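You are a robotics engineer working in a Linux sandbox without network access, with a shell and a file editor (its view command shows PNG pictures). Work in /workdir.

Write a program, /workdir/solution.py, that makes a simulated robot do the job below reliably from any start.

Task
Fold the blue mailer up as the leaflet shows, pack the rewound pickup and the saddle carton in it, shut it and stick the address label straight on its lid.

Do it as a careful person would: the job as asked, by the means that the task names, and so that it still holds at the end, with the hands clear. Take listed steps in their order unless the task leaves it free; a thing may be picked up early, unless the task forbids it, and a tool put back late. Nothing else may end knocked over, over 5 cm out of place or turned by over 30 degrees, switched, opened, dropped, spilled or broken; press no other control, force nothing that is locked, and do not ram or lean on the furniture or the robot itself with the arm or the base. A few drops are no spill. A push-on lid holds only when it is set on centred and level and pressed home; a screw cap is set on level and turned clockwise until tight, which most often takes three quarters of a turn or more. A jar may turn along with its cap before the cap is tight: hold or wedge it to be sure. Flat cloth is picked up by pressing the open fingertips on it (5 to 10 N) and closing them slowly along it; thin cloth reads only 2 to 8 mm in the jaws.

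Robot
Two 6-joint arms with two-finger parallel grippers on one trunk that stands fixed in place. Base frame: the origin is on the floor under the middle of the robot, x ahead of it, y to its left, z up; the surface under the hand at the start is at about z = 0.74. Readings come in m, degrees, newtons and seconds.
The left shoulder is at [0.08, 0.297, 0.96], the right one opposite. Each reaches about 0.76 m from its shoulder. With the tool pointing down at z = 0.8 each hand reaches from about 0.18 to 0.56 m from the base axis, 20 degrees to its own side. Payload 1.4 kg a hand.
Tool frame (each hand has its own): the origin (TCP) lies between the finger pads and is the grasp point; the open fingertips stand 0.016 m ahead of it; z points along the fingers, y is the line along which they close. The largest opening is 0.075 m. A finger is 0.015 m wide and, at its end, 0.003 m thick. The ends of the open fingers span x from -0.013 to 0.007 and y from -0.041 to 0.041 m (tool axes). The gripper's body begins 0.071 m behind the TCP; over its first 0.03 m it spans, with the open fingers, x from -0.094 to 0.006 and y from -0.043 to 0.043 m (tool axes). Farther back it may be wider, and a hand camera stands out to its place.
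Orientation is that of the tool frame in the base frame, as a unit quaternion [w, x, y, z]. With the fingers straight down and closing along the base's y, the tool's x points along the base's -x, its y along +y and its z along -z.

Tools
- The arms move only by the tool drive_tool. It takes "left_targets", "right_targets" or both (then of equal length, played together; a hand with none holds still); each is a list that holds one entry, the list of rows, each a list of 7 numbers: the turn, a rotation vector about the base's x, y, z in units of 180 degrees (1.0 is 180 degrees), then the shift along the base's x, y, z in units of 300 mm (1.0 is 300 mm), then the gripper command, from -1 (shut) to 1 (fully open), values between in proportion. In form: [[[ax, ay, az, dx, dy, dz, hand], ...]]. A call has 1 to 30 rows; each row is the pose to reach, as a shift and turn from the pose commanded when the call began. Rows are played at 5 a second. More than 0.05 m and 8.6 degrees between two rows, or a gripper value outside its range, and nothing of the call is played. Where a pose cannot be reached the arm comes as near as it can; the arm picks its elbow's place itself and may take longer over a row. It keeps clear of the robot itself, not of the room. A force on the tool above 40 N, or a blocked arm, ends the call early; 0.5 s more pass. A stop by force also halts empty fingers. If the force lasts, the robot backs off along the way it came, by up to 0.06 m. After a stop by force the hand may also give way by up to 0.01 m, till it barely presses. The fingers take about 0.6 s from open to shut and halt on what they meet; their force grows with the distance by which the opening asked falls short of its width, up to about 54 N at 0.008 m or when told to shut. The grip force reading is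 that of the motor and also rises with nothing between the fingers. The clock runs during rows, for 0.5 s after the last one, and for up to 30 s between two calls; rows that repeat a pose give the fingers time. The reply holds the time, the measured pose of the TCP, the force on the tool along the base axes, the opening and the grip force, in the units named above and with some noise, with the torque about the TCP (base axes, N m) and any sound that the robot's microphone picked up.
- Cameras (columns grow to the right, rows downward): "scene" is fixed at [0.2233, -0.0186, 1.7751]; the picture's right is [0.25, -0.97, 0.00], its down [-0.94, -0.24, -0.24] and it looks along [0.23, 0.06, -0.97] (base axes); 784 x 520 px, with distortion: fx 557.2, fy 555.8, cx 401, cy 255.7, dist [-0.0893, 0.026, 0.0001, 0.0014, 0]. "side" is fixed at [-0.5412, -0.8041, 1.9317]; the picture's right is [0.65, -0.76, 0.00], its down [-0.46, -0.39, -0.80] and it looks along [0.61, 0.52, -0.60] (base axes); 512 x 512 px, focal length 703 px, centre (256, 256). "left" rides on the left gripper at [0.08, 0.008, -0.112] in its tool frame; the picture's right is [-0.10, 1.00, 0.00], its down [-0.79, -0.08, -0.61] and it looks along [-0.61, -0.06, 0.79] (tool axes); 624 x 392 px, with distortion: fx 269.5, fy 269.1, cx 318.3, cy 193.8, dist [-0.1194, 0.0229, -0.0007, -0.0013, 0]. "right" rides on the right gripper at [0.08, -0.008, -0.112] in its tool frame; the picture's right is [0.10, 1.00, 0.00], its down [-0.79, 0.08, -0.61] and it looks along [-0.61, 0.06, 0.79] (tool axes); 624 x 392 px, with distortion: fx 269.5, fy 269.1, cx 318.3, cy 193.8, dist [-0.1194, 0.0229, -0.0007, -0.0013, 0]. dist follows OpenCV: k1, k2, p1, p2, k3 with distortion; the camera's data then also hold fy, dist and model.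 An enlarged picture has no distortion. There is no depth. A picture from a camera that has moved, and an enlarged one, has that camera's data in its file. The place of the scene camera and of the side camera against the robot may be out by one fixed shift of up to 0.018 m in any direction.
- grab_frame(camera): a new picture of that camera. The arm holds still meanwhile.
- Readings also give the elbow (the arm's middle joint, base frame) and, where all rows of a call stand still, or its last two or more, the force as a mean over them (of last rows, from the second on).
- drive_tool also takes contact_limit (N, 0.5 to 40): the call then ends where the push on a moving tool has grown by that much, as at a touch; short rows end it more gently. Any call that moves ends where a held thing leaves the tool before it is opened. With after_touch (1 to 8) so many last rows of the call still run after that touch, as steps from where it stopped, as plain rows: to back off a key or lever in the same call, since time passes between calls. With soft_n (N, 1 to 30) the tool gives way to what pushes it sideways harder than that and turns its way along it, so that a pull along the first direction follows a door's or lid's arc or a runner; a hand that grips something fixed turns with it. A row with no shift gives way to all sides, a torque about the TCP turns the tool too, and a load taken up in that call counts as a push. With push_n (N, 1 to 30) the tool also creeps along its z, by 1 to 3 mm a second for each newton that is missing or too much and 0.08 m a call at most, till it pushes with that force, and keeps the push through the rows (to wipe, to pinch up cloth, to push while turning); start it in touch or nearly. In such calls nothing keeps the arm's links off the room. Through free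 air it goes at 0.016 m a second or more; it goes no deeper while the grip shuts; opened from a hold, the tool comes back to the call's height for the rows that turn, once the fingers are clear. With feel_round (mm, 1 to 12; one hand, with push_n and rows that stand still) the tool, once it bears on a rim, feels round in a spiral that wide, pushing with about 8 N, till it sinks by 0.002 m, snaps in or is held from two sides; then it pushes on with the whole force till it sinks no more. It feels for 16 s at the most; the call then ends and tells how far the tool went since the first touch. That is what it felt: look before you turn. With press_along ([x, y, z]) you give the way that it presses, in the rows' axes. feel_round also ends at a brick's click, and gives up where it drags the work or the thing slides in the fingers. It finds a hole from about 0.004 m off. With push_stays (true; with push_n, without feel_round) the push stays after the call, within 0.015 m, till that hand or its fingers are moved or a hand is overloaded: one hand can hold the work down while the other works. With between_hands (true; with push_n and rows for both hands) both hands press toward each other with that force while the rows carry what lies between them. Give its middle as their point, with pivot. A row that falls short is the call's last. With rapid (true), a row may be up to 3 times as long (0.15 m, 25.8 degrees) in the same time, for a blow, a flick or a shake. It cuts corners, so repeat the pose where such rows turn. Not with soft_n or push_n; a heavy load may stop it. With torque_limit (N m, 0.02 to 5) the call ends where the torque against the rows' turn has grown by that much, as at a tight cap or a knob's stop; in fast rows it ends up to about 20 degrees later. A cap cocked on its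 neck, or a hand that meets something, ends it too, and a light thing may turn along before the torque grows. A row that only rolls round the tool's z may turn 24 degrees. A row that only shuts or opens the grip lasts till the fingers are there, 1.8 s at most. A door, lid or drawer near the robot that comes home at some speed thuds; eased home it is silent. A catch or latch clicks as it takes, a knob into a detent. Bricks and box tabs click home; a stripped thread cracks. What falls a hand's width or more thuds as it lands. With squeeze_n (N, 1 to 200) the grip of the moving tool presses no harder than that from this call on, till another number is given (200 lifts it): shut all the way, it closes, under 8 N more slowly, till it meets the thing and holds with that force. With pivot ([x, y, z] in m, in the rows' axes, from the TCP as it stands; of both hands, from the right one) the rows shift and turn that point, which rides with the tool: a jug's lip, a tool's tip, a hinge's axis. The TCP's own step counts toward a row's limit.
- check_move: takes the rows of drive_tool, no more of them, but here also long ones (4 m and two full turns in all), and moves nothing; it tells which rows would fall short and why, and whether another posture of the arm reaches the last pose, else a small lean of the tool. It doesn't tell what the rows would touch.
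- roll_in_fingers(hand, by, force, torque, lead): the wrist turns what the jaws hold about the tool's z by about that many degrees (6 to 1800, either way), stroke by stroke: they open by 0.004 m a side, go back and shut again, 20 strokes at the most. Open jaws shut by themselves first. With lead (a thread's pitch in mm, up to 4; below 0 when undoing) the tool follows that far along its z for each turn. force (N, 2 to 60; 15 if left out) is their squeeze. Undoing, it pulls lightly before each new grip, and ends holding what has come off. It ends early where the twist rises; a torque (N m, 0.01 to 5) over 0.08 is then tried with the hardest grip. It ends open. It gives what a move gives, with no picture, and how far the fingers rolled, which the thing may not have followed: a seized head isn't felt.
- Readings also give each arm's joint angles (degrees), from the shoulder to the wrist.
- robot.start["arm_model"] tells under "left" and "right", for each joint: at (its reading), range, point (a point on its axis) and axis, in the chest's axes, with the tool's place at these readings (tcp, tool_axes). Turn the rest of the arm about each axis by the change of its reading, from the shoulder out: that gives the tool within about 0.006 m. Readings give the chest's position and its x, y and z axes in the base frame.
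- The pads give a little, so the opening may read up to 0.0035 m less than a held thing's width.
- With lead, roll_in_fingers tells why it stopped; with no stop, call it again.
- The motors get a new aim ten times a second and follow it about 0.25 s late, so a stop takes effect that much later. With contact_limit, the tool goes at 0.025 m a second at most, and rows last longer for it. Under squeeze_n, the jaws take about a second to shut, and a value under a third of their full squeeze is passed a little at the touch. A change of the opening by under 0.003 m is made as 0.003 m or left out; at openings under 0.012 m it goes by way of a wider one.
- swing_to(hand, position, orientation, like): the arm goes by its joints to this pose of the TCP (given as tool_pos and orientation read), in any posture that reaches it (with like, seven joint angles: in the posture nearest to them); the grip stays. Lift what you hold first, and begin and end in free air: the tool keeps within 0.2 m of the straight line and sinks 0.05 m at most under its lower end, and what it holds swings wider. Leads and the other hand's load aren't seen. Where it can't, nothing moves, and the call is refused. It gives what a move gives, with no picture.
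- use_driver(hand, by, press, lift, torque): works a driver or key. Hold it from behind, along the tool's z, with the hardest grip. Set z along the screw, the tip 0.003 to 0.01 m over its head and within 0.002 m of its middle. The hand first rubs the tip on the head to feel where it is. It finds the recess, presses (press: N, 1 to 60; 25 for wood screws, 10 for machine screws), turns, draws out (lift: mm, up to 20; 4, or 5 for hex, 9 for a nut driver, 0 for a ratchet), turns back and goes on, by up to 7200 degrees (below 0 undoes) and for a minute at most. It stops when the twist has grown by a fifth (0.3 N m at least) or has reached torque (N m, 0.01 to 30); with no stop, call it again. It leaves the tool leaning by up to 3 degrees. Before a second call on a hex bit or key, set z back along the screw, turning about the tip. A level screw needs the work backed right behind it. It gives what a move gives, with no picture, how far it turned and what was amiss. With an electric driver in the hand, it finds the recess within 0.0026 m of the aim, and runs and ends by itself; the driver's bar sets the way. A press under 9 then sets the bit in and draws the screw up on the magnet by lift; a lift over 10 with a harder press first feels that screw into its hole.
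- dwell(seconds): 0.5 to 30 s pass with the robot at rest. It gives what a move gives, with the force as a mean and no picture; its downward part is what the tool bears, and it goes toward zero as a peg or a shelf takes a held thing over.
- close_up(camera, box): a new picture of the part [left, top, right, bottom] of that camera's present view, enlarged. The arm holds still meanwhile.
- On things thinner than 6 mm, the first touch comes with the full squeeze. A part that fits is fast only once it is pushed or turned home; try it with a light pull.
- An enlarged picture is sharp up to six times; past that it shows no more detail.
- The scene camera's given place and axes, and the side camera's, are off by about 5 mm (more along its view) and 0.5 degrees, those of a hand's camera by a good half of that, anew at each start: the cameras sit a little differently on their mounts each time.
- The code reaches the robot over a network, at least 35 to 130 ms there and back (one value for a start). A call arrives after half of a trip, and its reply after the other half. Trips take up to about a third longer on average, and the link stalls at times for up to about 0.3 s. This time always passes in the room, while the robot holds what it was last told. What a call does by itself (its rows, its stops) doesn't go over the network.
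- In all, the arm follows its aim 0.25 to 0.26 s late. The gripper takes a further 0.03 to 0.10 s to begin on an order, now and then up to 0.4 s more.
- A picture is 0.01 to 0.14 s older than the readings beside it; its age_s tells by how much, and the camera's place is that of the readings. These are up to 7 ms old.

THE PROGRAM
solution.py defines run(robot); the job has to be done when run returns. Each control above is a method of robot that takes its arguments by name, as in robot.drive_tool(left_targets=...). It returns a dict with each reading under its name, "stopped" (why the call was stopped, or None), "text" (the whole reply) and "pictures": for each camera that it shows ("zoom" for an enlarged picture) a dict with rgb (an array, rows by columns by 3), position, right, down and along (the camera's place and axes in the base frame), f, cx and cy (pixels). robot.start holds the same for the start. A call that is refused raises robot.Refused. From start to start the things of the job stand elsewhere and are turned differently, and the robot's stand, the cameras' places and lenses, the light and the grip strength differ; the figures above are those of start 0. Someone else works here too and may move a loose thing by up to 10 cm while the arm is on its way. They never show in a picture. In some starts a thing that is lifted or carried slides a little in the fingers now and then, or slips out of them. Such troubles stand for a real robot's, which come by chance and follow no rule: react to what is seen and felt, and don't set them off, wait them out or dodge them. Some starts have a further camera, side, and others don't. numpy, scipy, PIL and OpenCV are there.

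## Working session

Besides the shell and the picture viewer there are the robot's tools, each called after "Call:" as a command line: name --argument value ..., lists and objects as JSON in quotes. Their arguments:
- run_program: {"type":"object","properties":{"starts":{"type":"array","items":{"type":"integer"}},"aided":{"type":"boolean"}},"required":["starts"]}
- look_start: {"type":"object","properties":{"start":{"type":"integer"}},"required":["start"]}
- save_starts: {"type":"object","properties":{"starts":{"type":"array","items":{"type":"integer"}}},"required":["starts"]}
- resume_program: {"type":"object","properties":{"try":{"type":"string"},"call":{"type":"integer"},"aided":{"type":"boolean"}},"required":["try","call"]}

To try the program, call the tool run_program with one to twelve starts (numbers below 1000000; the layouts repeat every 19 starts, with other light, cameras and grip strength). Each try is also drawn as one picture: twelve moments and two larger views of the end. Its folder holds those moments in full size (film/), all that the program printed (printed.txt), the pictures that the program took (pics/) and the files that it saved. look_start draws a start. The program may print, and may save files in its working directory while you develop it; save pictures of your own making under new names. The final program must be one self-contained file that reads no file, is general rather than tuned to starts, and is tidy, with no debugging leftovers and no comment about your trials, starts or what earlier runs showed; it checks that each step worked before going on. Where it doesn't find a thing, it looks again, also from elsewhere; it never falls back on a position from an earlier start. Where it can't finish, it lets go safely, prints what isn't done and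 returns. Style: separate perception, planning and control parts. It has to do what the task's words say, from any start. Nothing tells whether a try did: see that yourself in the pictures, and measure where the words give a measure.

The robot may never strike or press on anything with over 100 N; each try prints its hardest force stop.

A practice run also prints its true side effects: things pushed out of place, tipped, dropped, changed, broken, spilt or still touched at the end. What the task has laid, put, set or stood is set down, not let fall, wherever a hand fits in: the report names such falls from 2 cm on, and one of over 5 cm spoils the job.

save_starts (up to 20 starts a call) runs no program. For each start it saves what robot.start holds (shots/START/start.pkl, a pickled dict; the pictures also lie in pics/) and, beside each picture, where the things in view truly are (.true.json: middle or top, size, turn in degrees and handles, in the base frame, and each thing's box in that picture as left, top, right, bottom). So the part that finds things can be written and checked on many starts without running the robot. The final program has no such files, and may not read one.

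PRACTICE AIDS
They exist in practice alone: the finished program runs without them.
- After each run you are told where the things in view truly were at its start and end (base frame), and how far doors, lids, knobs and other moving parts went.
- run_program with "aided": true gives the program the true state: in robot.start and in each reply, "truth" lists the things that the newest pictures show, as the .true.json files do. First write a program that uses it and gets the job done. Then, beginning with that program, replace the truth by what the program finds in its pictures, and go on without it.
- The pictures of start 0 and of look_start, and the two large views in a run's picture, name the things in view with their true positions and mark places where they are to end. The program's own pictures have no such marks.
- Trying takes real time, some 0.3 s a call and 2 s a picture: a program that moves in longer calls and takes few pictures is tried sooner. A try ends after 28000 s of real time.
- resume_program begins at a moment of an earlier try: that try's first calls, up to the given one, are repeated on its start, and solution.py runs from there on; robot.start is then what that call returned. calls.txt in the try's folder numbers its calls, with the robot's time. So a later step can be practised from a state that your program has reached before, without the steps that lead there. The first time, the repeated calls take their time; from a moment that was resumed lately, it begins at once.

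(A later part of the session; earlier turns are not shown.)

```bash
cd /workdir && cat src/57_places.py src/60_control.py src/70_job.py
```

```text
# ======================================================================================
# Planning: which way to do a step, and where the mailer has to lie for it
# ======================================================================================

FAR_ENOUGH = 330.0


class Way:
    """One way to do a step: the hand, what speaks against it, and how its strokes follow from the mailer.

    The strokes are three lists of stops: to take up the card, to bend it, and to leave it. The other hand
    holds the mailer down at one of the spots. A way that lifts a panel needs it a little off the table."""

    def __init__(self, hand, cost, maker, *details, spots=(), lifts=None):
        self.hand, self.cost, self.maker, self.details, self.spots, self.lifts = hand, cost, maker, details, spots, lifts

    def strokes(self, mailer):
        return self.maker(mailer, *self.details)


def best_way(arms, room, mailer, ways, others=None):
    """The cheapest way that works: (cost, way, its strokes with their poses chosen)."""
    best = (np.inf, None, None)
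    for way in sorted(ways, key=lambda way: way.cost):
        if way.cost < best[0]:
            strokes = way.strokes(mailer)
            cost = way.cost + plan_stroke(arms[way.hand], room, sum(strokes, []), others)
            best = (cost, way, strokes) if cost < best[0] else best
    return best


def swept(arm, stops):
    return arm.balls(arm.solve(np.array([stop.pose for stop in stops]))[0], np.array([stop.opening for stop in stops]))


def best_pin(arms, room, mailer, way, stops):
    """Where the other hand holds the card down during a way's stops: round their poses, or well aside if that is better."""
    arm, other, states = arms[way.hand], arms[OTHER[way.hand]], [stop.mailer for stop in stops[2::2]]
    free, pin = plan_stroke(arm, room, stops), pin_stop(mailer, way.spots)
    best = (free + plan_pin(other, room, pin, states, swept(arm, stops[::2] + stops[-1:])), pin)
    for aside in (15, 28, 40):
        pin = pin_stop(mailer, way.spots, SIDE[other.name] * aside)
        if best[0] > free + aside / 20 and np.isfinite(plan_pin(other, room, pin, states, None)):
            cost = plan_stroke(arm, room, stops, swept(other, [pin])) + aside ** 2 / 1200
            best = (cost + pin.cost.min(), pin) if cost + pin.cost.min() < best[0] else best
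    return best[1] if np.isfinite(best[0]) else None


HAND_OUTLINE = np.array([(x, y, -104) for x in (-81, -7) for y in (-30, 30)] + [(87, 0, -138), (-44, 0, -140), (-44, 0, -181)])
CARD_MARKS = [(name, point) for name, point, _, _ in outline_marks(14)]


def card_points(mailer):
    """Points along the edges of all panels, in the mailer's own frame."""
    frames = mailer.moved(np.eye(4)).panel_frames()
    return np.array([apply(frames[name], point) for name, point in CARD_MARKS])


def clear_places(room, mailer):
    """Poses on the table to which the mailer can slide without touching anything, its own first."""
    places = np.array([flat_pose(x, y, yaw, TABLE) for x in range(260, 441, 20) for y in range(-180, 181, 20)
                       for yaw in range(-130, -49, 10)])
    needed = np.array([(x, y, 0, 1) for x in (-135, 135) for y in (-100, 100)]).T
    corners = places @ needed
    places = places[(corners[:, 0].min(1) > room.near_edge - 25) & (corners[:, 1].max(1) < room.left_edge - 10)]
    points = card_points(mailer)
    blocks = [*room.blocks.values(), PLATFORM]

    def gap(frames):
        moved = (points @ np.swapaxes(frames[:, :3, :3], 1, 2) + frames[:, None, :3, 3]).reshape(-1, 3).astype(np.float32)
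        return np.array([block.distances(moved).reshape(len(frames), -1).min(1) for block in blocks]).T

    now = gap(mailer.frame[None])
    for share in (1, 0.75, 0.5, 0.25):
        if len(places):
            least = 14 if share == 1 else np.minimum(now, 10) - 1
            places = places[(gap(np.array([blend(mailer.frame, place, share) for place in places])) > least).all(1)]
    return np.concatenate([mailer.frame[None], places])


def joint_costs(arm, stops, places):
    """For each place of the mailer, a first guess at a stroke's cost from the joints' limits and the platform."""
    costs, shifts = np.zeros(len(places)), places @ inverse(stops[0].mailer.frame)
    for stop in stops[:1] + stops[:0:-3]:
        left = np.flatnonzero(np.isfinite(costs))
        poses = shifts[left, None] @ stop.poses[np.argsort(stop.cost)[:60]]
        outline = (poses[..., None, :3, 3] + HAND_OUTLINE @ np.swapaxes(poses[..., :3, :3], -1, -2)).reshape(-1, 3)
        clear = PLATFORM.distances(outline).reshape(*poses.shape[:2], len(HAND_OUTLINE)).min(-1) > 26
        slack = np.where(clear, arm.solve(poses)[1], 0).max(1)
        costs[left] = np.maximum(costs[left], np.where(slack < 5, np.inf, np.maximum(20 - slack, 0) ** 2 / 100))
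    return costs


def find_place(arms, room, mailer, needs):
    """Where to slide the mailer so that each need is met by one of its (way, stops): (cost, pose, ways)."""
    places = clear_places(room, mailer)
    apart = np.linalg.norm(places[:, None, :2, 3] - places[:, :2, 3], axis=-1) + 150 * np.linalg.norm(places[:, None, :2, 0] - places[:, :2, 0], axis=-1)
    travel = apart[0] / 200 + 0.5 * (apart[0] > 0)
    guesses = [np.array([way.cost + joint_costs(arms[way.hand], stops, places) for way, stops in need]) for need in needs]
    best, found = (np.inf, None, None), 0
    for _ in range(150):
        totals = travel + sum(guess.min(0) for guess in guesses)
        k = totals.argmin()
        if totals[k] >= best[0] or found > 5:
            break
        cost, ways = travel[k], []
        for need, guess in zip(needs, guesses):
            i = guess[:, k].argmin()
            way, stops = need[i]
            ways.append(way)
            cost += way.cost + plan_stroke(arms[way.hand], room, [stop.at(places[k]) for stop in stops])
            if not np.isfinite(cost):
                guess[i] += 0.1 + 0.5 * (apart[k] < 45)
                guess[:, apart[k] < 45] += 0.05
                guess[i, k] = np.inf
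                break
        else:
            best, found, travel[k] = min(best, (cost, places[k], ways), key=lambda x: x[0]), found + 1, np.inf
    return best


def carried(way, goal):
    """A way of gripping the card, with the mailer slid to another place before it is let go."""
    def strokes(mailer):
        take, there, back = way.strokes(mailer)
        return take, there + carry((take + there)[-1], goal), [stop.at(goal) for stop in back]
    return Way(way.hand, way.cost, strokes, spots=way.spots, lifts=way.lifts)


def place_for(arms, room, mailer, steps):
    """Where the mailer lies best for the first of some steps, and for as many of the next as may be."""
    needs, state = [], mailer
    for step in steps:
        needs.append([(way, sum(way.strokes(state), [])) for way in step(state)])
        state = needs[-1][0][1][-1].mailer
    found = [find_place(arms, room, mailer, needs[:count]) for count in range(1, len(needs) + 1)]
    return min(enumerate(found), key=lambda entry: entry[1][0] - 4.5 * entry[0])[1][1]


def distance_from_work(mailer, frame):
    """How far a thing lies from where the blank is now, and from where it and the hands will be."""
    at = frame[:3, 3]
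    return min(2.2 * mailer.distances(at[None])[0] + 100, *(np.linalg.norm((at - middle)[:2]) for middle in (mailer.point(0, 0), (350, 0, 0))))


def parking_places(room, mailer, name):
    """Free places on the table for a thing, as (pose, cost), the farthest from the work first."""
    outline = box_corners(np.add(SIZES[name], (0, 24, 0)) * (1, 1, 0), (0, 0, 8))
    outline = np.concatenate([outline * (share, 1, 1) for share in (1, 0.5, 0)])
    places = []
    for x, y, yaw in itertools.product(range(220, 601, 20), room.left_edge - np.arange(40, 170, 15), (0, 45, 90, 135)):
        frame = flat_pose(x, y, yaw, TABLE)
        points = apply(frame, outline)
        on_table = points[:, 1].max() < room.left_edge - 8 and points[:, 0].min() > room.near_edge + 15
        if on_table and all(thing.distances(points).min() > 18 for thing in (mailer, *room.without([name]).blocks.values())):
            places.append((frame, max(FAR_ENOUGH - distance_from_work(mailer, frame), 0) / 12 + abs(x - 480) / 150))
    return sorted(places, key=lambda place: place[1])
# ======================================================================================
# Control
# ======================================================================================

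class Rig:
    """Drives the arms along true fingertip poses and takes calibrated pictures."""

    def __init__(self, robot):
        self.robot = robot
        self.reply = start = robot.start
        self.arms = {hand: Arm(hand, start["arm_model"][hand], start["chest position"]) for hand in HANDS}
        self.calibration = Calibration(self.arms)
        self.lenses = {name: View(picture) for name, picture in start["pictures"].items()}
        self.mounts = {hand: inverse(self.read_tip(hand)) @ self.lenses[hand].given for hand in HANDS}
        self.command = {hand: self.read_tip(hand) for hand in HANDS}
        self.grip = dict.fromkeys(HANDS, FULL_OPENING)
        self.sounds = []

    def read_tip(self, hand):
        w, x, y, z = self.reply[f"{hand}_orientation"]
        axes = Rotation.from_quat([x, y, z, w]).as_matrix()
        return pose(1000 * np.array(self.reply[f"{hand}_tool_pos"]), axes) @ TIP_IN_TOOL

    def motor(self, hand):
        return np.radians(np.array(self.reply[f"{hand}_joint angles"])[REAL_JOINTS])

    def tip(self, hand):
        """Where the fingertips truly are."""
        arm = self.arms[hand]
        return arm.forward(arm.true_joints(arm.solve(self.read_tip(hand))[0]))

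    def opening(self, hand):
        return 1000 * self.reply[f"{hand}_opening"]

    def force(self, hand):
        return np.array(self.reply[f"{hand}_wrist_force"])

    def balls(self, hand):
        return self.arms[hand].balls(self.arms[hand].solve(self.tip(hand))[0][None], self.opening(hand))

    def commanded(self, hand, stop):
        """The pose to command so that the fingertips truly come to a stop's pose and press with its force."""
        arm = self.arms[hand]
        q, slack = arm.solve(stop.pose)
        if slack < -12:
            raise Trouble(f"a pose is out of the {hand} arm's reach")
        return arm.forward(arm.motor_joints(q) + (arm.lead(q, stop.force) if stop.force.any() else 0))

    def follow(self, hand, stops, hold=1, **options):
        return self.follow_together({hand: stops}, hold, **options)

    def follow_together(self, strokes, hold=1, **options):
        """Move hands in step through their stops; gives False if the robot cut the move short."""
        poses, grips, durations = {}, {}, []
        for hand, stops in strokes.items():
            path = poses[hand] = np.array([self.command[hand]] + [self.commanded(hand, stop) for stop in stops])
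            grips[hand] = np.array([self.grip[hand]] + [stop.opening for stop in stops])
            steps = np.array([stop.speed for stop in stops]) / 5
            durations += [np.linalg.norm(np.diff(path[:, :3, 3], axis=0), axis=1) / np.minimum(steps, 42),
                          np.linalg.norm(turn_between(path[:-1], path[1:]), axis=1) / np.minimum(steps * 0.6, 7.5),
                          np.abs(np.diff(grips[hand])) / (2 * steps)]
        clock = np.r_[0, np.cumsum(1e-6 + np.max(durations, 0))]
        times = np.linspace(0, clock[-1], int(np.ceil(clock[-1])) + 1)[1:]
        places = np.interp(np.r_[times, [clock[-1]] * hold], clock, np.arange(len(clock)))
        for first in range(0, len(places), 30):
            part, targets = places[first:first + 30], {}
            legs = np.minimum(part.astype(int), len(clock) - 2)
            for hand in strokes:
                path = np.array([blend(*poses[hand][leg:leg + 2], place - leg) for leg, place in zip(legs, part)])
                grip = np.interp(part, np.arange(len(clock)), grips[hand])
                start, tools = self.command[hand] @ inverse(TIP_IN_TOOL), path @ inverse(TIP_IN_TOOL)
                rows = np.c_[turn_between(start, tools) / 180, (tools - start)[:, :3, 3] / 300, 2 * grip / FULL_OPENING - 1]
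                targets[f"{hand}_targets"] = [rows.tolist()]
                self.command[hand], self.grip[hand] = path[-1], grip[-1]
            self.reply = self.robot.drive_tool(**targets, **options)
            if self.reply["stopped"] or "out of reach" in self.reply["text"]:
                self.command |= {hand: self.read_tip(hand) for hand in strokes}
                return False
        return True

    def wait(self, seconds):
        self.reply = self.robot.dwell(seconds=seconds)

    def look(self, camera, around=None, radius=None):
        """A picture, enlarged to a ball round a point if one is given."""
        if around is None:
            self.reply = self.reply | self.robot.grab_frame(camera=camera)
            return self.placed(View(self.reply["pictures"][camera]), camera)
        lens = self.lenses[camera]
        frame = self.camera_frame(camera)
        half = radius * lens.focal[0] / np.linalg.norm(around - frame[:3, 3]) * lens.size / lens.size[1]
        half = np.clip(half, lens.size / 12, lens.size / 2 - 1)
        middle = np.clip(lens.project(around, frame), half, lens.size - half)
        self.reply = self.reply | self.robot.close_up(camera=camera, box=[int(v) for v in (*middle - half, *middle + half)])
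        return self.placed(View(self.reply["pictures"]["zoom"]), camera)

    def camera_frame(self, camera):
        mount = small_motion(self.calibration.mounts.get(camera, np.zeros(6)))
        return (self.tip(camera) @ self.mounts[camera] if camera in HANDS else self.lenses[camera].given) @ mount

    def placed(self, view, camera):
        if camera in HANDS:
            arm = self.arms[camera]
            view.hand, view.mount = camera, self.mounts[camera]
            view.motor = arm.solve(self.read_tip(camera))[0]
            view.sag = arm.sag(view.motor)
        view.frame = self.camera_frame(camera)
        return view


# ======================================================================================
# The job
# ======================================================================================

CALIBRATION_POSES = [(0, 0, 0, 0, 170), (25, 30, 80, -30, 110), (-20, -30, 70, 30, 120), (30, -25, -20, 0, 100),
                     (-15, 30, -70, 20, 120), (20, 0, -100, -20, 130), (-25, 0, 20, 40, 90), (35, 10, 110, 0, 90)]


class Worker:
    """What all steps share: the state of the things, moves through free air, holding and shifting the mailer."""

    def __init__(self, robot):
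        self.rig = Rig(robot)
        self.room = Room()
        self.mailer = Mailer(pose(WORK_AREA))
        self.things = {}
        self.pins = {}

    def note(self, name, frame):
        self.things[name], self.room.blocks[name] = frame, obstacle(name, frame)

    def go(self, hand, goal, opening):
        rig = self.rig
        start = rig.tip(hand), rig.grip[hand]
        return rig.follow(hand, plan_route(rig.arms[hand], self.room, self.mailer, start, (goal, opening), rig.balls(OTHER[hand])))

    def park(self, hand, opening=0.0):
        self.unpin(hand)
        goal = natural_pose(self.rig.arms[hand], (300, -SIDE[hand] * 430, 1000))
        if np.linalg.norm((goal - self.rig.tip(hand))[:3, 3]) > 30:
            self.go(hand, goal, opening)

    def make_room(self, hand, stops):
        """Take the other hand away if it is near these stops."""
        if OTHER[hand] not in self.pins and gaps(swept(self.rig.arms[hand], stops[::2]), self.rig.balls(OTHER[hand])).min() < 35:
            self.park(OTHER[hand])

    def pinning(self, hand):
        """The spheres of the other arm if it holds the card down."""
        return self.rig.balls(OTHER[hand]) if OTHER[hand] in self.pins else None

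    def pin(self, way, stops):
        """Have the other hand hold the card down for a way's stops, unless it does so well enough already."""
        rig, hand = self.rig, OTHER[way.hand]
        if hand in self.pins and min(np.linalg.norm(self.mailer.point(x, y) - self.pins[hand].pose[:3, 3]) for x, y, _ in way.spots) < 12:
            clear = all(self.room.slack(rig.balls(hand), stop.mailer, self.pins[hand].touch)[0] > -3 for stop in stops[::2])
            if clear and plan_stroke(rig.arms[way.hand], self.room, stops) + 1 > plan_stroke(rig.arms[way.hand], self.room, stops, rig.balls(hand)):
                return
        pin = best_pin(rig.arms, self.room, self.mailer, way, stops)
        if pin is None:
            raise Trouble("no place to hold the mailer down")
        for either in HANDS:
            self.unpin(either)
        self.make_room(hand, [pin])
        self.go(hand, pose(15 * Z) @ pin.pose, 0)
        rig.follow(hand, [Stop(pin.pose, self.mailer, 0, -Z, speed=30), pin])
        self.pins[hand] = pin

    def unpin(self, hand):
        if hand in self.pins:
            at = self.pins.pop(hand).pose
            self.rig.follow(hand, [Stop(at, self.mailer, speed=40), Stop(pose(15 * Z) @ at, self.mailer)])

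    def choose(self, ways, others=None):
        """The best of some ways and its strokes."""
        cost, way, strokes = best_way(self.rig.arms, self.room, self.mailer, ways, others)
        if way is None:
            raise Trouble("no way to reach the card")
        return way, strokes

    def way_for(self, *steps):
        """The way to do the first of some steps, after sliding the mailer to a better place if need be."""
        for attempt in range(4):
            cost, way, _ = best_way(self.rig.arms, self.room, self.mailer, steps[0](self.mailer))
            if cost < 3.5 + attempt:
                break
            goal = place_for(self.rig.arms, self.room, self.mailer, steps)
            if goal is None or np.allclose(goal, self.mailer.frame):
                break
            self.slide(goal)
        if way is None:
            raise Trouble("no place for the mailer where the card can be reached")
        return way

    def carrying(self, ways, goal):
        """The best of some grips, with the mailer slid to a place or as near to it as one grip allows."""
        for share in (1, 0.75, 0.5, 0.3) if goal is not None else ():
            part_way = blend(self.mailer.frame, goal, share)
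            way = best_way(self.rig.arms, self.room, self.mailer, [carried(way, part_way) for way in ways])[1]
            if way:
                return way
        return None

    def slide(self, goal):
        way = self.carrying(holding_ways(self.mailer), goal)
        if way is None:
            raise Trouble("no way to slide the mailer")
        self.perform(way)

    def approach(self, hand, stops):
        """Bring a hand to the first of some stops and look at the mailer from there."""
        self.unpin(hand)
        self.make_room(hand, stops)
        self.go(hand, stops[0].pose, stops[0].opening)
        self.observe(hand)

    def play(self, hand, stops, hold=1):
        if stops:
            self.rig.follow(hand, stops, hold)
            self.mailer = stops[-1].mailer

    def perform(self, way, seconds=0):
        """Take up the card, bend it, hold it so for a while, and leave it."""
        hand, other = way.hand, OTHER[way.hand]
        if way.lifts and self.mailer.rise(way.lifts) < 6:
            self.perform(self.choose(pry_ways(self.mailer, way.lifts))[0])
        take, there, back = self.choose([way])[1]
        slides = not np.allclose(back[-1].mailer.frame, self.mailer.frame)
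        self.unpin(hand)
        if way.spots:
            self.pin(way, take if slides else take + there + back)
        else:
            self.park(other)
        self.approach(hand, sum(self.choose([way], None if slides else self.pinning(hand))[1], []))
        take, there, back = self.choose([way], None if slides else self.pinning(hand))[1]
        self.play(hand, take, hold=2)
        if slides:
            self.park(other)
        self.play(hand, there)
        if seconds:
            self.rig.wait(seconds)
        self.play(hand, back)
        self.observe(hand)

    def transfer(self, name, goals):
        """Take a thing from where it lies to one of some (pose, cost) goals."""
        rig = self.rig
        way, (take, there, back) = self.choose(transfer_ways(name, self.things[name], goals))
        hand, arm = way.hand, rig.arms[way.hand]
        self.park(OTHER[hand])
        self.unpin(hand)
        self.go(hand, take[0].pose, take[0].opening)
        self.play(hand, take, hold=3)
        self.play(hand, there[:1])
        del self.room.blocks[name]
        corners = box_corners(np.maximum(np.subtract(SIZES[name], 18), 0), (0, 0, 12))[::2]
        arm.load = apply(inverse(take[-1].pose) @ self.things[name], corners)
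        self.go(hand, there[1].pose, there[1].opening)
        arm.load = NO_LOAD
        self.play(hand, there[2:])
        self.play(hand, back)
        self.note(name, back[0].pose @ inverse(take[-1].pose) @ self.things[name])

    def clear_table(self):
        """Set the things that are to be packed aside, if they lie where the work will be."""
        for name in sorted(ITEMS, key=lambda name: distance_from_work(self.mailer, self.things[name])):
            now = max(FAR_ENOUGH - distance_from_work(self.mailer, self.things[name]), 0) / 12
            places = [place for place in parking_places(self.room, self.mailer, name) if place[1] < now - 2.5]
            if places:
                self.transfer(name, places[:40:2])


class Folder(Worker):
    """The steps of the leaflet."""

    def raise_walls(self):
        self.perform(self.way_for(raise_ways, lay_ways), 8)
        self.lay_down()
        self.perform(self.way_for(front_ways, overfold_ways), 15)
        self.perform(self.way_for(overfold_ways), 15)

    def lay_down(self):
        self.perform(self.choose(tip_ways(self.mailer))[0])
        ways = lay_ways(self.mailer)
        goal = place_for(self.rig.arms, self.room, ways[0].strokes(self.mailer)[-1][-1].mailer, [front_ways, overfold_ways])
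        self.perform(self.carrying(ways, goal) or self.choose(ways)[0])

    def fold_ears(self):
        for side, wall in itertools.product(HANDS, EARS):
            self.perform(self.way_for(functools.partial(ear_ways, wall=wall, side=side)), 4)

    def roll_sides(self):
        for side in HANDS:
            self.perform(self.way_for(functools.partial(roll_ways, side=side)), 1)
```

```bash
cd /workdir && cat dev/harness.py dev/job.py dev/fake.py dev/dry.py dev/mk.sh dev/out.sh dev/e23.py && cat dev/cal.py
```

```text
# ---------------- dev harness
import signal, pickle, os, time, json
np.set_printoptions(precision=1, suppress=True, linewidth=200)
def watchdog(sec):
    def boom(*a): raise RuntimeError('watchdog')
    signal.signal(signal.SIGALRM,boom); signal.alarm(sec)
SHORT={n:''.join(w[0] for w in n.split()) if ' ' in n else n for n in PANELS}
def truth_name(n):
    return n.replace('blue mailer ','').replace('wall top','top').replace(' wall','').replace('lid wing','wing').replace(' flap','')
class Spy:
    def __init__(s,robot):
        s.robot=robot; s.start=robot.start; s.n=0; s.truth={}; s.fresh=set(); s.take(robot.start); s.Refused=getattr(robot,'Refused',Exception); s.hist=[]
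    def take(s,r):
        if 'truth' in r:
            s.fresh=set()
            for t in r['truth']: s.truth[truth_name(t['name'])]=t; s.fresh.add(truth_name(t['name']))
    def __getattr__(s,k):
        f=getattr(s.robot,k)
        def call(**kw):
            r=f(**kw); s.n+=1; s.take(r)
            if k!='check_move':
                extra=[l for l in r['text'].split('\n') if not l.startswith(('time','left_','right_','chest','left joints','right joints','taken','stops so far')) and 'f, cx' not in l]
                if r['stopped'] or extra: print(f'  !![{s.n}]',r['stopped'],[e[:170] for e in extra])
            return r
        return call
    def frame(s):
        t=s.truth['blue mailer']; return flat_pose(t['centre'][0]*1000,t['centre'][1]*1000,t['yaw'],TABLE)@pose((0,-51.5*(1-cos(t.get('tilt',0))),0))
    def angles(s): return {k:t['now'] for k,t in s.truth.items() if 'now' in t and k in CREASES}
def rep(rig,M,tag=''):
    s=rig.robot; I=inverse(M); o=f'[{s.n}] {tag:9s}'
    for h in HANDS:
        t=rig.tip(h)
        if t[2,3]<880: o+=f' {h[0]}{np.round((I@t)[:3,3]).astype(int)}e{I[:3,:3]@(t-rig.aim(h))[:3,3]}F{I[:3,:3]@rig.force(h)}'.replace('  ',' ')
    if 'blue mailer' in s.truth:
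        m=s.truth['blue mailer']; o+=f' M{np.round(apply(I,np.array(m["centre"])*1000)).astype(int)}y{wrap(m["yaw"]-yaw_of(M)):.0f}t{m["tilt"]}'
    print(o,' '.join(f'{SHORT[k]}{"=" if k in s.fresh else "~"}{a:.0f}' for k,a in s.angles().items() if abs(a)>0.9))
def save(view,name): cv2.imwrite(name+'.jpg',view.rgb[:,:,::-1])
def checkpoint(obj,rig,name):
    obj.last=None; spy=rig.robot; rig.robot=None; rig.reply={k:v for k,v in rig.reply.items() if k!='pictures'}
    sg=rig.calibration.sightings; rig.calibration.sightings=[]
    with open(f'ck_{name}.pkl','wb') as f: Pk(f).dump((obj,spy.n,spy.truth))
    rig.robot=spy; rig.calibration.sightings=sg; print(f'CK {name} {spy.n}')
class Pk(pickle.Pickler):
    def persistent_id(s,o):
        if isinstance(o,type) and globals().get(o.__name__) is o and o.__module__ not in ('builtins',) and not o.__module__.startswith(('scipy','numpy')): return o.__name__
    def reducer_override(s,o):
        c=type(o)
        if globals().get(c.__name__) is c and not c.__module__.startswith(('scipy','numpy','builtins')):
            import copyreg; return copyreg._reconstructor,(c,object,None),o.__dict__
        return NotImplemented
class Un(pickle.Unpickler):
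    def persistent_load(s,n): return globals()[n]
def restore(robot,path):
    obj,n,truth=Un(open(path,'rb')).load(); spy=Spy(robot); spy.n=n; spy.truth=truth|spy.truth; return obj,spy
def tool(M,p,lean,cam):
    z=-unit(lean); x=np.asarray(cam,float); x=unit(x-z*(x@z))
    return M@pose(p,np.c_[x,np.cross(z,x),z])
# ---------------- dev job
class Job(Folder):
    def __init__(s,robot): Worker.__init__(s,Spy(robot))
    def survey(s):
        v=s.rig.look('scene'); s.room=Room((),*table_edges(v)); ey=s.room.left_edge
        s.note('leaflet',find_figure(v,'leaflet',(660,0),220,np.arange(-110,-69,3))); s.note('feeder',find_figure(v,'feeder',(450,-330),220,np.arange(-150,-29,6)))
        for n in ITEMS: s.note(n,find_figure(v,n,(400,ey-230),240,np.arange(0,180,8)))
    def observe(s,cam='scene',name=None,move=True):
        v=s.rig.look('scene',s.mailer.point(0,20,40),230) if cam=='scene' else s.rig.look(cam)
        if name: save(v,name)
        keep(s,v)
        spy=s.rig.robot; F=s.fix@spy.frame(); d=inverse(s.mailer.frame)@F
        if move and (np.linalg.norm(d[:2,3])>1.6 or abs(yaw_of(d))>1.1): s.mailer=s.mailer.moved(F); print('  moved',d[:2,3],round(yaw_of(d),1))
        t=spy.truth['blue mailer']['tilt']; s.mailer=s.mailer.folded({k:a for k,a in spy.angles().items() if k in spy.fresh}|{'base':t*(t>10)})
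        print(f'[{spy.n}] seen',' '.join(f'{SHORT[k]}={a:.0f}' for k,a in s.mailer.angles.items() if abs(a)>1.5))
    def choose(s,ways,others=None):
        t=time.time()
        try: way,st=Worker.choose(s,ways,others)
        except Trouble: diagnose(s,ways,8,others); raise
        if way is getattr(s,'last',None): return way,st
        s.last=way; print(f'way {way.hand} {way.maker.__name__}{str([d for d in way.details if not isinstance(d,(dict,np.ndarray))]).replace(" ","")} {time.time()-t:.0f}s',s.attitude(sum(st,[]))); return way,st
    def pin(s,way,stops):
        hand=OTHER[way.hand]; old=s.pins.get(hand); Worker.pin(s,way,stops)
        if old is not s.pins[hand]: s.show('pin '+s.attitude([s.pins[hand]])+' ',hand,s.pins[hand])
    def transfer(s,name,goals):
        a=s.things[name]; Worker.transfer(s,name,goals); b=s.things[name]; print('moved',name,a[:2,3],round(yaw_of(a)),'->',b[:2,3],round(yaw_of(b))); checkpoint(s,s.rig,str(s.rig.robot.n))
    def show(s,tag,hand,stop=None):
        rig=s.rig; spy=rig.robot; I=inverse(s.mailer.frame); T=I@rig.tip(hand); m=I@s.fix@spy.frame(); want=(stop.mailer if stop else s.mailer).angles
        e=I[:3,:3]@(rig.tip(hand)-stop.pose)[:3,3] if stop else np.zeros(0); r=lambda v:str(np.round(v).astype(int).tolist()).replace(' ','')
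        print(f'[{spy.n}] {tag} {hand[0]}{r(T[:3,3])} e{r(e)} F{r(I[:3,:3]@rig.force(hand))} o{rig.opening(hand):.1f} M{r(m[:2,3])}y{yaw_of(m):.0f}t{spy.truth["blue mailer"]["tilt"]}',
              ' '.join(f'{SHORT[k]}={a:.0f}/{want[k]:.0f}' for k,a in spy.angles().items() if k in spy.fresh and max(abs(a-s.mailer.angles[k]),abs(a-want[k]))>2.5))
    def attitude(s,stops):
        I=inverse(s.mailer.frame); f=lambda v: f'{np.degrees(np.arctan2(v[1],v[0])):.0f}'
        o=[f'{np.degrees(np.arccos(-T[2,2])):.0f}@{f(-T[:3,2])}c{f(T[:3,0])}' for T in (I@x.pose for x in stops)]
        o=[x for i,x in enumerate(o) if i==0 or x!=o[i-1]]
        return ' '.join(o if len(o)<7 else [o[int(i)] for i in np.linspace(0,len(o)-1,6)])
    def zoom(s,h,name,r=35): save(s.rig.look(h,s.rig.tip(h)[:3,3],r),name)
    def play(s,hand,stops,hold=1):
        every=getattr(s,'every',99)
        for i in range(0,len(stops),every):
            part=stops[i:i+every]; s.rig.follow(hand,part,hold); s.show(f'{i+len(part)}/{len(stops)}',hand,part[-1])
        if stops: s.mailer=stops[-1].mailer
    def perform(s,way,seconds=0):
        Worker.perform(s,way,seconds); checkpoint(s,s.rig,str(s.rig.robot.n))
    def way_for(s,*steps):
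        c=best_way(s.rig.arms,s.room,s.mailer,steps[0](s.mailer))[0]
        if c>3.5: print('cost',round(c,1)); diagnose(s,steps[0](s.mailer),3)
        return Worker.way_for(s,*steps)
    def slide(s,goal):
        print('slide to',goal[:2,3],round(yaw_of(goal)),'from',s.mailer.frame[:2,3],round(yaw_of(s.mailer.frame))); Worker.slide(s,goal)
def keep(j,v):
    spy=j.rig.robot; os.makedirs('views',exist_ok=True)
    d={k:getattr(v,k) for k in ('frame','given','focal','centre','dist','hand')}; d['jpg']=cv2.imencode('.png',v.rgb)[1]
    d|=dict(truth=j.fix@spy.frame(),angles=j.mailer.angles|{k:a for k,a in spy.angles().items() if k in spy.fresh},fresh=set(spy.fresh),guess=(j.mailer.frame,j.mailer.angles),balls=[j.rig.balls(h)[0] for h in HANDS],things=dict(j.things))
    pickle.dump(d,open(f'views/{spy.n:03d}.pkl','wb'))
def resume(robot,path):
    j,spy=restore(robot,'/workdir/runs/'+path); j.rig.robot=spy; j.rig.reply=robot.start; j.mailer=j.mailer.folded({})
    for a in j.rig.arms.values(): a.load=NO_LOAD
    if not hasattr(j,'things'): j.things={}; j.pins={}; j.scene0=None; j.survey()
    return j
def why(arm,room,stops,others=None):
    for i,st in enumerate(stops):
        ok=np.flatnonzero(np.isfinite(st.cost)); q,js=arm.solve(st.poses[ok]); g=js>4; o=f'stop {i}: n {len(ok)} joints ok {g.sum()} (best {js.max(initial=-99):.0f})'
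        if g.any():
            b=arm.balls(q[g],st.opening); sl=room.slack(b,st.mailer,st.touch,st.ignore,others); k=sl.argmax(); o+=f' room ok {(sl>-3).sum()} (best {sl.max():.1f})'
            if sl.max()<0:
                c=b[k]; parts={n:st.mailer.distances(c,[n])-BALL_RADII-(CLEAR_IN_TOUCH if n in st.touch else CLEAR) for n in PANELS if n not in st.ignore}
                parts|={n:B.distances(c)-BALL_RADII-CLEAR for n,B in (room.blocks|{'platform':PLATFORM}).items() if n not in st.ignore}
                parts['table']=c[:,2]-BALL_RADII-TABLE-(CLEAR_IN_TOUCH if 'table' in st.touch else CLEAR)
                o+=' '+' '.join(f'{n}:{v.min():.0f}(back {BALL_BACK[v.argmin()]:.0f})' for n,v in parts.items() if v.min()<0)
            if (sl>-3).any(): continue
        print(o)
    for n in range(1,len(stops)+1):
        if not np.isfinite(plan_stroke(arm,room,stops[:n],others)): print('dies at',n-1); break
    I=inverse(stops[0].mailer.frame); f=lambda v: f'{np.degrees(np.arctan2(v[1],v[0])):.0f}'
    for k in (max(n-2,0),n-1):
        st=stops[k]; c=rate(arm,room,st,np.arange(len(st.cost)),others); o=np.argsort(c)[:8]
        print(k,np.isfinite(c).sum(),[f'{np.degrees(np.arccos(-T[2,2])):.0f}@{f(-T[:3,2])}c{f(T[:3,0])}:{x:.1f}' for T,x in zip(I@st.poses[o],c[o])])
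def reason(arm,room,st,others=None):
    ok=np.flatnonzero(np.isfinite(st.cost)); q,js=arm.solve(st.poses[ok]); g=js>4
    if not g.any():
        k=js.argmax(); d=np.degrees(np.minimum(q[k]-arm.limits[:,0],arm.limits[:,1]-q[k])); return f'j{d.argmin()}:{js[k]:.0f}'
    b=arm.balls(q[g],st.opening); sl=room.slack(b,st.mailer,st.touch,st.ignore,others); c=b[sl.argmax()]
    if sl.max()>-3: return 'turn'
    parts={SHORT.get(n,n):st.mailer.distances(c,[n])-BALL_RADII-(CLEAR_IN_TOUCH if n in st.touch else CLEAR) for n in PANELS if n not in st.ignore}
    parts|={n:B.distances(c)-BALL_RADII-(14 if n=='platform' else CLEAR) for n,B in (room.blocks|{'platform':PLATFORM}).items() if n not in st.ignore}
    parts['table']=c[:,2]-BALL_RADII-TABLE-(CLEAR_IN_TOUCH if 'table' in st.touch else CLEAR)
    n=min(parts,key=lambda n:parts[n].min()); return f'{n}:{parts[n].min():.0f}b{BALL_BACK[parts[n].argmin()]:.0f}'
def diagnose(j,ways,n=8,others=None):
    got=[]
    for w in ways:
        k,h,c=[d for d in w.details if not isinstance(d,(dict,np.ndarray))],w.hand,w.cost
        stops=sum(w.strokes(j.mailer),[]); arm=j.rig.arms[h]
        bad=[i for i,st in enumerate(stops) if not np.isfinite(rate(arm,j.room,st,np.flatnonzero(np.isfinite(st.cost)),others)).any()]
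        got.append((len(bad)+c/10,h,k,bad,stops))
    for _,h,k,bad,stops in sorted(got,key=lambda g:g[0])[:n]:
        print(h[0],k,len(stops),' '.join(f'{i}={reason(j.rig.arms[h],j.room,stops[i],others)}' for i in bad[:7]) or f'{plan_stroke(j.rig.arms[h],j.room,stops,others):.1f}')
class Fake:
    """Perfect tracking, no physics, no pictures."""
    def __init__(s,n):
        import glob
        s.start=pickle.load(open(f'/workdir/shots/{n}/start.pkl','rb')); t={}
        for f in glob.glob(f'/workdir/shots/{n}/pics/*.true.json'):
            d=json.load(open(f))
            for x in (d if isinstance(d,list) else d.get('things',d)): t[x['name']]=x
        s.start['truth']=list(t.values()); s.r={k:v for k,v in s.start.items() if k not in('pictures','truth')}; s.r['text']='time'; s.rows=0
    def drive_tool(s,**kw):
        for h in HANDS:
            if h+'_targets' in kw:
                rows=np.array(kw[h+'_targets'][0]); s.rows+=len(rows); r=rows[-1]; w,x,y,z=s.r[h+'_orientation']
                q=(Rotation.from_rotvec(r[:3]*np.pi)*Rotation.from_quat([x,y,z,w])).as_quat()
                s.r=s.r|{h+'_orientation':[q[3],*q[:3]],h+'_tool_pos':np.array(s.r[h+'_tool_pos'])+r[3:6]*.3,h+'_opening':(r[6]+1)*.0375}
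        return s.r
    def dwell(s,seconds): s.rows+=5*seconds; return s.r
def fake_job(n):
    j=Job(Fake(n)); j.mailer=Mailer(j.rig.robot.frame()); j.fix=np.eye(4); j.truth_blocks()
    for h in HANDS: j.park(h)
    return j
import sys
exec(open('/workdir/solution.py').read()); exec(open('/workdir/dev/fake.py').read()); exec(open('/workdir/dev/sv.py').read())
os.makedirs('/tmp/dry',exist_ok=True); os.chdir('/tmp/dry'); N=int(sys.argv[1])
def resume(robot,path):
    job,spy=restore(robot,'/workdir/runs/'+path); job.rig.robot=spy; job.mailer=job.mailer.folded({})
    robot.r=robot.r|{k:v for k,v in job.rig.reply.items() if k not in('truth','text')}; spy.truth=Un(open('/workdir/runs/'+path,'rb')).load()[2]
    if not hasattr(job,'things'): job.things={}; job.pins={}; job.room=layout_room(N)[0]; job.things=pickle.load(open('/workdir/dev/rooms.pkl','rb'))[N]['things']
    for a in job.rig.arms.values(): a.load=NO_LOAD
    return job
Rig.look=Job.zoom=Job.show=Job.observe=lambda *a,**k:None
Rig.tip=lambda s,h: s.want[h] if h in getattr(s,'want',{}) else s.read_tip(h)
_follow=Rig.follow_together
def follow(s,strokes,*a,**k):
    r=_follow(s,strokes,*a,**k); s.want=getattr(s,'want',{})|{h:st[-1].pose for h,st in strokes.items()}; return r
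Rig.follow_together=follow
def checkpoint(*a): pass
f=Fake(N); run(f); print('sim s',f.rows/5)
#!/bin/bash
cd /workdir; cat src/*.py dev/harness.py dev/job.py "$@" > solution.py; python3 -m py_compile solution.py; date +%T
#!/bin/bash
cd /workdir; n=$(ls -d runs/* | tail -1 | cut -c1-8); for d in ${n}_*; do echo "== $d"; cut -c1-${1:-250} $d/printed.txt | tail -${2:-70}; done; date +%T
def run(robot):
    watchdog(1500)
    j=resume(robot,'027_start3/ck_cal.pkl'); rig=j.rig; spy=rig.robot
    j.clear_table()
    j.raise_walls()
    j.fold_ears()
CALIBRATION_POSES = [(0, 0, 0, 0, 170), (25, 30, 80, -30, 110), (-20, -30, 70, 30, 120), (30, -25, -20, 0, 100),
                     (-15, 30, -70, 20, 120), (20, 0, -100, -20, 130), (-25, 0, 20, 40, 90), (35, 10, 110, 0, 90)]
OTHER={'left':'right','right':'left'}
class Job:
    def __init__(s,robot):
        s.rig=Rig(Spy(robot)); s.room=Room(); s.mailer=Mailer(pose((300,0,TABLE))); s.pinned={}
    def go(s,hand,goal,opening):
        rig=s.rig; t=time.time()
        route=plan_route(rig.arms[hand],s.room,s.mailer,(rig.tip(hand),rig.opening(hand)),(goal,opening),rig.balls(OTHER[hand]))
        if time.time()-t>1.5: print('route',round(time.time()-t,1))
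        return rig.follow(hand,route)
    def park(s,hand,opening=0): s.go(hand,natural_pose(s.rig.arms[hand],(300,-SIDE[hand]*430,1000)),opening)
    def calibrate(s):
        rig=s.rig; cal=rig.calibration
        for h in HANDS: s.park(h,75)
        v=rig.look('scene'); blank,edges=read_blank(v,(330,0),240,np.arange(-150,-29,3))
        v=rig.look('scene',apply(blank,(0,60,0)),260); blank,edges=read_blank(v,blank[:2,3],9,[yaw_of(blank)]); cal.sightings.append((v,edges))
        s.mailer=Mailer(blank); s.scene0=rig.look('scene')
        for h in HANDS:
            arm=rig.arms[h]
            for pitch,side,roll,x,z in CALIBRATION_POSES:
                for k in np.arange(1,0,-0.1):
                    p=apply(blank,(x,30,z+40*(1-k))); p[0]=max(p[0],300+40*(1-k))
                    T=natural_pose(arm,p,k*pitch,k*side*SIDE[h],k*roll*SIDE[h]); q,slack=arm.solve(T); c=arm.balls(q[None],75)
                    if slack>4 and s.room.slack(c,s.mailer)[0]>8 and (c[0,:,2]-BALL_RADII).min()>TABLE+60: break
                else: print('skip'); continue
                s.go(h,T,75); v=rig.look(h)
                cal.fingertips[h]+=[(v,*f) for f in open_fingertips(v)]
                got=read_blank(v,blank[:2,3],45,yaw_of(blank)+np.arange(-8,9,2))
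                if got is None: print('none'); continue
                cal.sightings.append((v,got[1]))
            s.park(h)
        t=time.time(); blank=cal.solve(blank); s.mailer=Mailer(blank); s.fix=blank@inverse(rig.robot.frame())
        print('cal',[round(float(np.std(edge_errors(v,e,blank,cal.camera_frame(v)))),1) for v,e in cal.sightings])
        for h in HANDS:
            print(h,np.degrees(rig.arms[h].zero_error),cal.mounts[h]); cal.fingertips[h]=[]
        print(cal.mounts['scene'],blank[:2,3],yaw_of(blank),'truth',(inverse(blank)@rig.robot.frame())[:2,3],yaw_of(inverse(blank)@rig.robot.frame()))
    def truth_blocks(s):
        T=s.rig.robot.truth
        for n in ('rewound pickup','saddle carton'):
            t=T[n]; s.room.blocks[n]=Block(s.fix@flat_pose(*np.array(t['centre'][:2])*1000,t['yaw'],748),np.array(t['size'])*1000)
        t=T['address label']; s.room.blocks['feeder']=Block(s.fix@flat_pose(*np.array(t['centre'][:2])*1000,t['yaw'],777.5)@pose((0,30.7,0)),(120,142,75))
    def sync(s,cam='scene',name=None,move=True):
        v=s.rig.look('scene',s.mailer.point(0,20,40),230) if cam=='scene' else s.rig.look(cam)
        if name: save(v,name)
        spy=s.rig.robot; F=s.fix@spy.frame(); d=inverse(s.mailer.frame)@F
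        if move and (np.linalg.norm(d[:2,3])>1.6 or abs(yaw_of(d))>1.1): s.mailer=s.mailer.moved(F); print('  moved',d[:2,3],round(yaw_of(d),1))
        s.mailer=s.mailer.folded({k:a for k,a in spy.angles().items() if k in spy.fresh})
    def show(s,tag,hand,stop=None):
        rig=s.rig; spy=rig.robot; I=inverse(s.mailer.frame); T=I@rig.tip(hand); m=I@s.fix@spy.frame()
        e=I[:3,:3]@(rig.tip(hand)-stop.pose)[:3,3] if stop else ''
        print(f'[{spy.n}] {tag:8s}{hand[0]}{np.round(T[:3,3]).astype(int)} e{e} F{I[:3,:3]@rig.force(hand)} M{np.round(m[:2,3]).astype(int)}y{yaw_of(m):.0f}t{spy.truth["blue mailer"]["tilt"]}'.replace('  ',' ').replace('[ ','['),
              ' '.join(f'{SHORT[k]}={a:.0f}' for k,a in spy.angles().items() if k in spy.fresh and abs(a-s.mailer.angles[k])>1.5))
    def attitude(s,stops):
        I=inverse(s.mailer.frame); f=lambda v: f'{np.degrees(np.arctan2(v[1],v[0])):.0f}'
        o=[f'{np.degrees(np.arccos(-T[2,2])):.0f}@{f(-T[:3,2])}c{f(T[:3,0])}' for T in (I@x.pose for x in stops)]
        return ' '.join(x if i==0 or x!=o[i-1] else '.' for i,x in enumerate(o))
    def unpin(s,hand):
        if hand in s.pinned:
            p=s.pinned.pop(hand); s.rig.follow(hand,[Stop(p.pose,s.mailer,p.opening,speed=40),Stop(pose(15*Z)@p.pose,s.mailer,p.opening)])
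    def prepare(s,hand,stops,pin):
        rig=s.rig; arm=rig.arms[hand]; o=OTHER[hand]; t=time.time(); s.unpin(hand)
        c=plan_stroke(arm,s.room,stops)
        if not np.isfinite(c): why(arm,s.room,stops); raise Trouble('no stroke')
        swept=arm.balls(arm.solve(np.array([x.pose for x in stops]))[0],np.array([x.opening for x in stops]))
        pc=plan_pin(rig.arms[o],s.room,pin,[x.mailer for x in stops[2::2]],swept[::2]); assert np.isfinite(pc),'no pin'
        print(f'plan {time.time()-t:.1f}s cost {c:.1f}',s.attitude(stops),f'| pin {pc:.1f}',apply(inverse(s.mailer.frame),pin.pose[:3,3]),s.attitude([pin]))
        old=s.pinned.get(o)
        if old is None or np.abs(old.pose-pin.pose).max()>0.01:
            s.unpin(o)
            if gaps(rig.balls(hand),rig.arms[o].balls(rig.arms[o].solve(pin.pose)[0][None],pin.opening))[0]<25: s.park(hand)
            s.go(o,pose(15*Z)@pin.pose,pin.opening); rig.follow(o,[Stop(pin.pose,s.mailer,pin.opening,-Z,speed=30),pin]); s.pinned[o]=pin; s.show('pin',o,pin)
        s.go(hand,stops[0].pose,stops[0].opening)
    def best(s,hand,options):
        arm=s.rig.arms[hand]; got=[(plan_stroke(arm,s.room,st[0])+c,k,st) for k,c,st in options]
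        print('options',' '.join(f'{k}:{c:.1f}' for c,k,_ in got if np.isfinite(c))); return min(got,key=lambda g:g[0])[2]
    def zoom(s,h,name,r=35): save(s.rig.look(h,s.rig.tip(h)[:3,3],r),name)
    def play(s,hand,stops,tag='',every=1):
        for i in range(0,len(stops),every):
            part=stops[i:i+every]; s.rig.follow(hand,part); s.show(f'{tag}{i+len(part)-1}',hand,part[-1])
def resume(robot,path):
    job,spy=restore(robot,'/workdir/runs/'+path); job.rig.robot=spy; job.rig.reply=robot.start; return job

def why(arm,room,stops,others=None):
    for i,st in enumerate(stops):
        ok=np.flatnonzero(np.isfinite(st.cost)); q,js=arm.solve(st.poses[ok]); g=js>4; o=f'stop {i}: n {len(ok)} joints ok {g.sum()} (best {js.max(initial=-99):.0f})'
        if g.any():
            b=arm.balls(q[g],st.opening); sl=room.slack(b,st.mailer,st.touch,st.ignore,others); k=sl.argmax(); o+=f' room ok {(sl>-3).sum()} (best {sl.max():.1f})'
            if sl.max()<0:
                c=b[k]; parts={n:st.mailer.distances(c,[n])-BALL_RADII-(CLEAR_IN_TOUCH if n in st.touch else CLEAR) for n in PANELS if n not in st.ignore}
                parts|={n:B.distances(c)-BALL_RADII-CLEAR for n,B in (room.blocks|{'platform':PLATFORM}).items() if n not in st.ignore}
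                parts['table']=c[:,2]-BALL_RADII-TABLE-(CLEAR_IN_TOUCH if 'table' in st.touch else CLEAR)
                o+=' '+' '.join(f'{n}:{v.min():.0f}(back {BALL_BACK[v.argmin()]:.0f})' for n,v in parts.items() if v.min()<0)
            if (sl>-3).any(): continue
        print(o)
    for n in range(1,len(stops)+1):
        if not np.isfinite(plan_stroke(arm,room,stops[:n],others)): print('dies at',n-1); break
    I=inverse(stops[0].mailer.frame); f=lambda v: f'{np.degrees(np.arctan2(v[1],v[0])):.0f}'
    for k in (max(n-2,0),n-1):
        st=stops[k]; c=rate(arm,room,st,np.arange(len(st.cost)),others); o=np.argsort(c)[:8]
        print(k,np.isfinite(c).sum(),[f'{np.degrees(np.arccos(-T[2,2])):.0f}@{f(-T[:3,2])}c{f(T[:3,0])}:{x:.1f}' for T,x in zip(I@st.poses[o],c[o])])
def _choose(s,options,quiet=False,enough=-1):
    """options: (key, hand, extra cost, maker)"""
    got=[]; t=time.time()
    for k,h,c,make in options:
        parts=make(); got.append((plan_stroke(s.rig.arms[h],s.room,sum(parts,[]))+c,k,h,parts))
        if got[-1][0]<enough: break
    got.sort(key=lambda g:g[0])
    if not quiet: print(f'options {time.time()-t:.1f}s',' '.join(f'{h[0]}{k}:{c:.1f}'.replace(' ','') for c,k,h,_ in got[:5] if np.isfinite(c)))
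    return got[0]
def _drag(s,goal):
    rig=s.rig
    for h in HANDS: s.unpin(h)
    st={}
    for h in HANDS:
        c,k,_,parts=s.choose([((x,y),h,abs(x-110)/40+abs(y)/40,lambda x=x,y=y:[drag_stroke(s.mailer,goal,(SIDE[h]*x,y),5)]) for x in (110,70) for y in (0,-30)],True); assert np.isfinite(c); st[h]=parts[0]
    n=max(len(x) for x in st.values())
    for h in HANDS:
        while len(st[h])<n: st[h].insert(-2,st[h][-3])
    for h in HANDS: s.go(h,st[h][0].pose,0)
    rig.follow_together({h:x[1:-2] for h,x in st.items()})
    for h in HANDS: s.show('drag',h,st[h][-3])
    rig.follow_together({h:x[-2:] for h,x in st.items()}); s.mailer=s.mailer.moved(goal)
Job.choose=_choose; Job.drag=_drag
TIPS=((97,78),(105,88),(112,85))
def raise_options(m,wall,hands=HANDS):
    return [((top,t[0],sl,al,sg),h,(110-top)/6+(sl-42)/15+(t[0]-97)/10,lambda h=h,a=(top,t,sl,al,sg):raise_stroke(m,wall,h,*a)) for h in hands for top in (110,100,90) for t in TIPS[:2] for sl in (45,58) for al in (22,30,38) for sg in (1,-1)]
def regrip_options(m,wall,hands=HANDS):
    return [((t[0],ah,al,sg),h,ah/6+(t[0]-97)/10+m.angles[f'{h} {wall} ear']/20,lambda h=h,a=(143,t,ah,al,sg):regrip_stroke(m,wall,h,*a)) for h in hands for t in TIPS for ah in (0,8) for al in (38,45,52,60) for sg in (1,-1)]
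def _pry(j,h,panel,edge,shares,spots,tag=''):
    rig=j.rig; pin=pin_stops(j.mailer,spots,24)
    c,k,h,(st,)=j.choose([((al,sg),h,abs(al)/10,lambda a=(al,sg):[pry_stroke(j.mailer,panel,edge,shares,42 if 'ear' in panel else 25,*a)]) for al in (0,20,-20) for sg in (1,-1)])
    j.prepare(h,st,pin); j.sync(h); rig.follow(h,st[1:3]); j.play(h,st[3:-1],'pry',4); j.play(h,st[-1:]); j.sync(h); return pin
def _raise(j,wall,tag):
    rig=j.rig; c,k,h,_=j.choose(raise_options(j.mailer,wall)); assert np.isfinite(c); s=SIDE[h]; w=1 if wall=='back' else -1; ear=f'{h} {wall} ear'
    pin=j.pry(h,ear,(s*127.5,w*76),{ear:1},[(-s*x,w*y,abs(x-10)/30+abs(y-10)/30) for x in (10,35,50) for y in (-15,10)])
    c,k,h,(take,there,back)=j.choose(raise_options(j.mailer,wall,[h])); print(j.attitude(take+there+back))
    j.go(h,take[0].pose,take[0].opening); j.sync(h); j.play(h,take[1:],'take',5); print('opening',rig.opening(h)); j.unpin(OTHER[h]); j.mailer=take[-1].mailer; j.park(OTHER[h])
    j.play(h,there,'turn',2); j.sync('scene',tag+'1',move=False); rig.wait(15); j.play(h,back,'out',4); j.sync('scene',tag+'2')
def _over(j,wall,tag):
    rig=j.rig; c,k,h,(take,there,back)=j.choose(regrip_options(j.mailer,wall)); assert np.isfinite(c); print(j.attitude(take+there+back)); j.park(OTHER[h])
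    j.go(h,take[0].pose,take[0].opening); j.sync(h); j.play(h,take[1:3],'take',2); j.zoom(h,tag+'0',50); j.play(h,take[3:],'grip'); print('opening',rig.opening(h))
    j.play(h,there,'turn',2); j.sync('scene',tag+'1',move=False); rig.wait(15); j.play(h,back,'out',4); j.sync('scene',tag+'2')
Job.pry=_pry; Job.raise_=_raise; Job.over=_over
def reason(arm,room,st,others=None):
    ok=np.flatnonzero(np.isfinite(st.cost)); q,js=arm.solve(st.poses[ok]); g=js>4
    if not g.any():
        k=js.argmax(); d=np.degrees(np.minimum(q[k]-arm.limits[:,0],arm.limits[:,1]-q[k])); return f'j{d.argmin()}:{js[k]:.0f}'
    b=arm.balls(q[g],st.opening); sl=room.slack(b,st.mailer,st.touch,st.ignore,others); c=b[sl.argmax()]
    if sl.max()>-3: return 'turn'
    parts={SHORT.get(n,n):st.mailer.distances(c,[n])-BALL_RADII-(CLEAR_IN_TOUCH if n in st.touch else CLEAR) for n in PANELS if n not in st.ignore}
    parts|={n:B.distances(c)-BALL_RADII-(14 if n=='platform' else CLEAR) for n,B in (room.blocks|{'platform':PLATFORM}).items() if n not in st.ignore}
    parts['table']=c[:,2]-BALL_RADII-TABLE-(CLEAR_IN_TOUCH if 'table' in st.touch else CLEAR)
    n=min(parts,key=lambda n:parts[n].min()); return f'{n}:{parts[n].min():.0f}b{BALL_BACK[parts[n].argmin()]:.0f}'
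def diagnose(j,options,n=8,others=None):
    got=[]
    for k,h,c,make in options:
        stops=sum(make(),[]); arm=j.rig.arms[h]
        bad=[i for i,st in enumerate(stops) if not np.isfinite(rate(arm,j.room,st,np.flatnonzero(np.isfinite(st.cost)),others)).any()]
        got.append((len(bad)+c/10,h,k,bad,stops))
    for _,h,k,bad,stops in sorted(got,key=lambda g:g[0])[:n]:
        print(h[0],k,len(stops),' '.join(f'{i}={reason(j.rig.arms[h],j.room,stops[i],others)}' for i in bad[:7]) or f'{plan_stroke(j.rig.arms[h],j.room,stops,others):.1f}')
```

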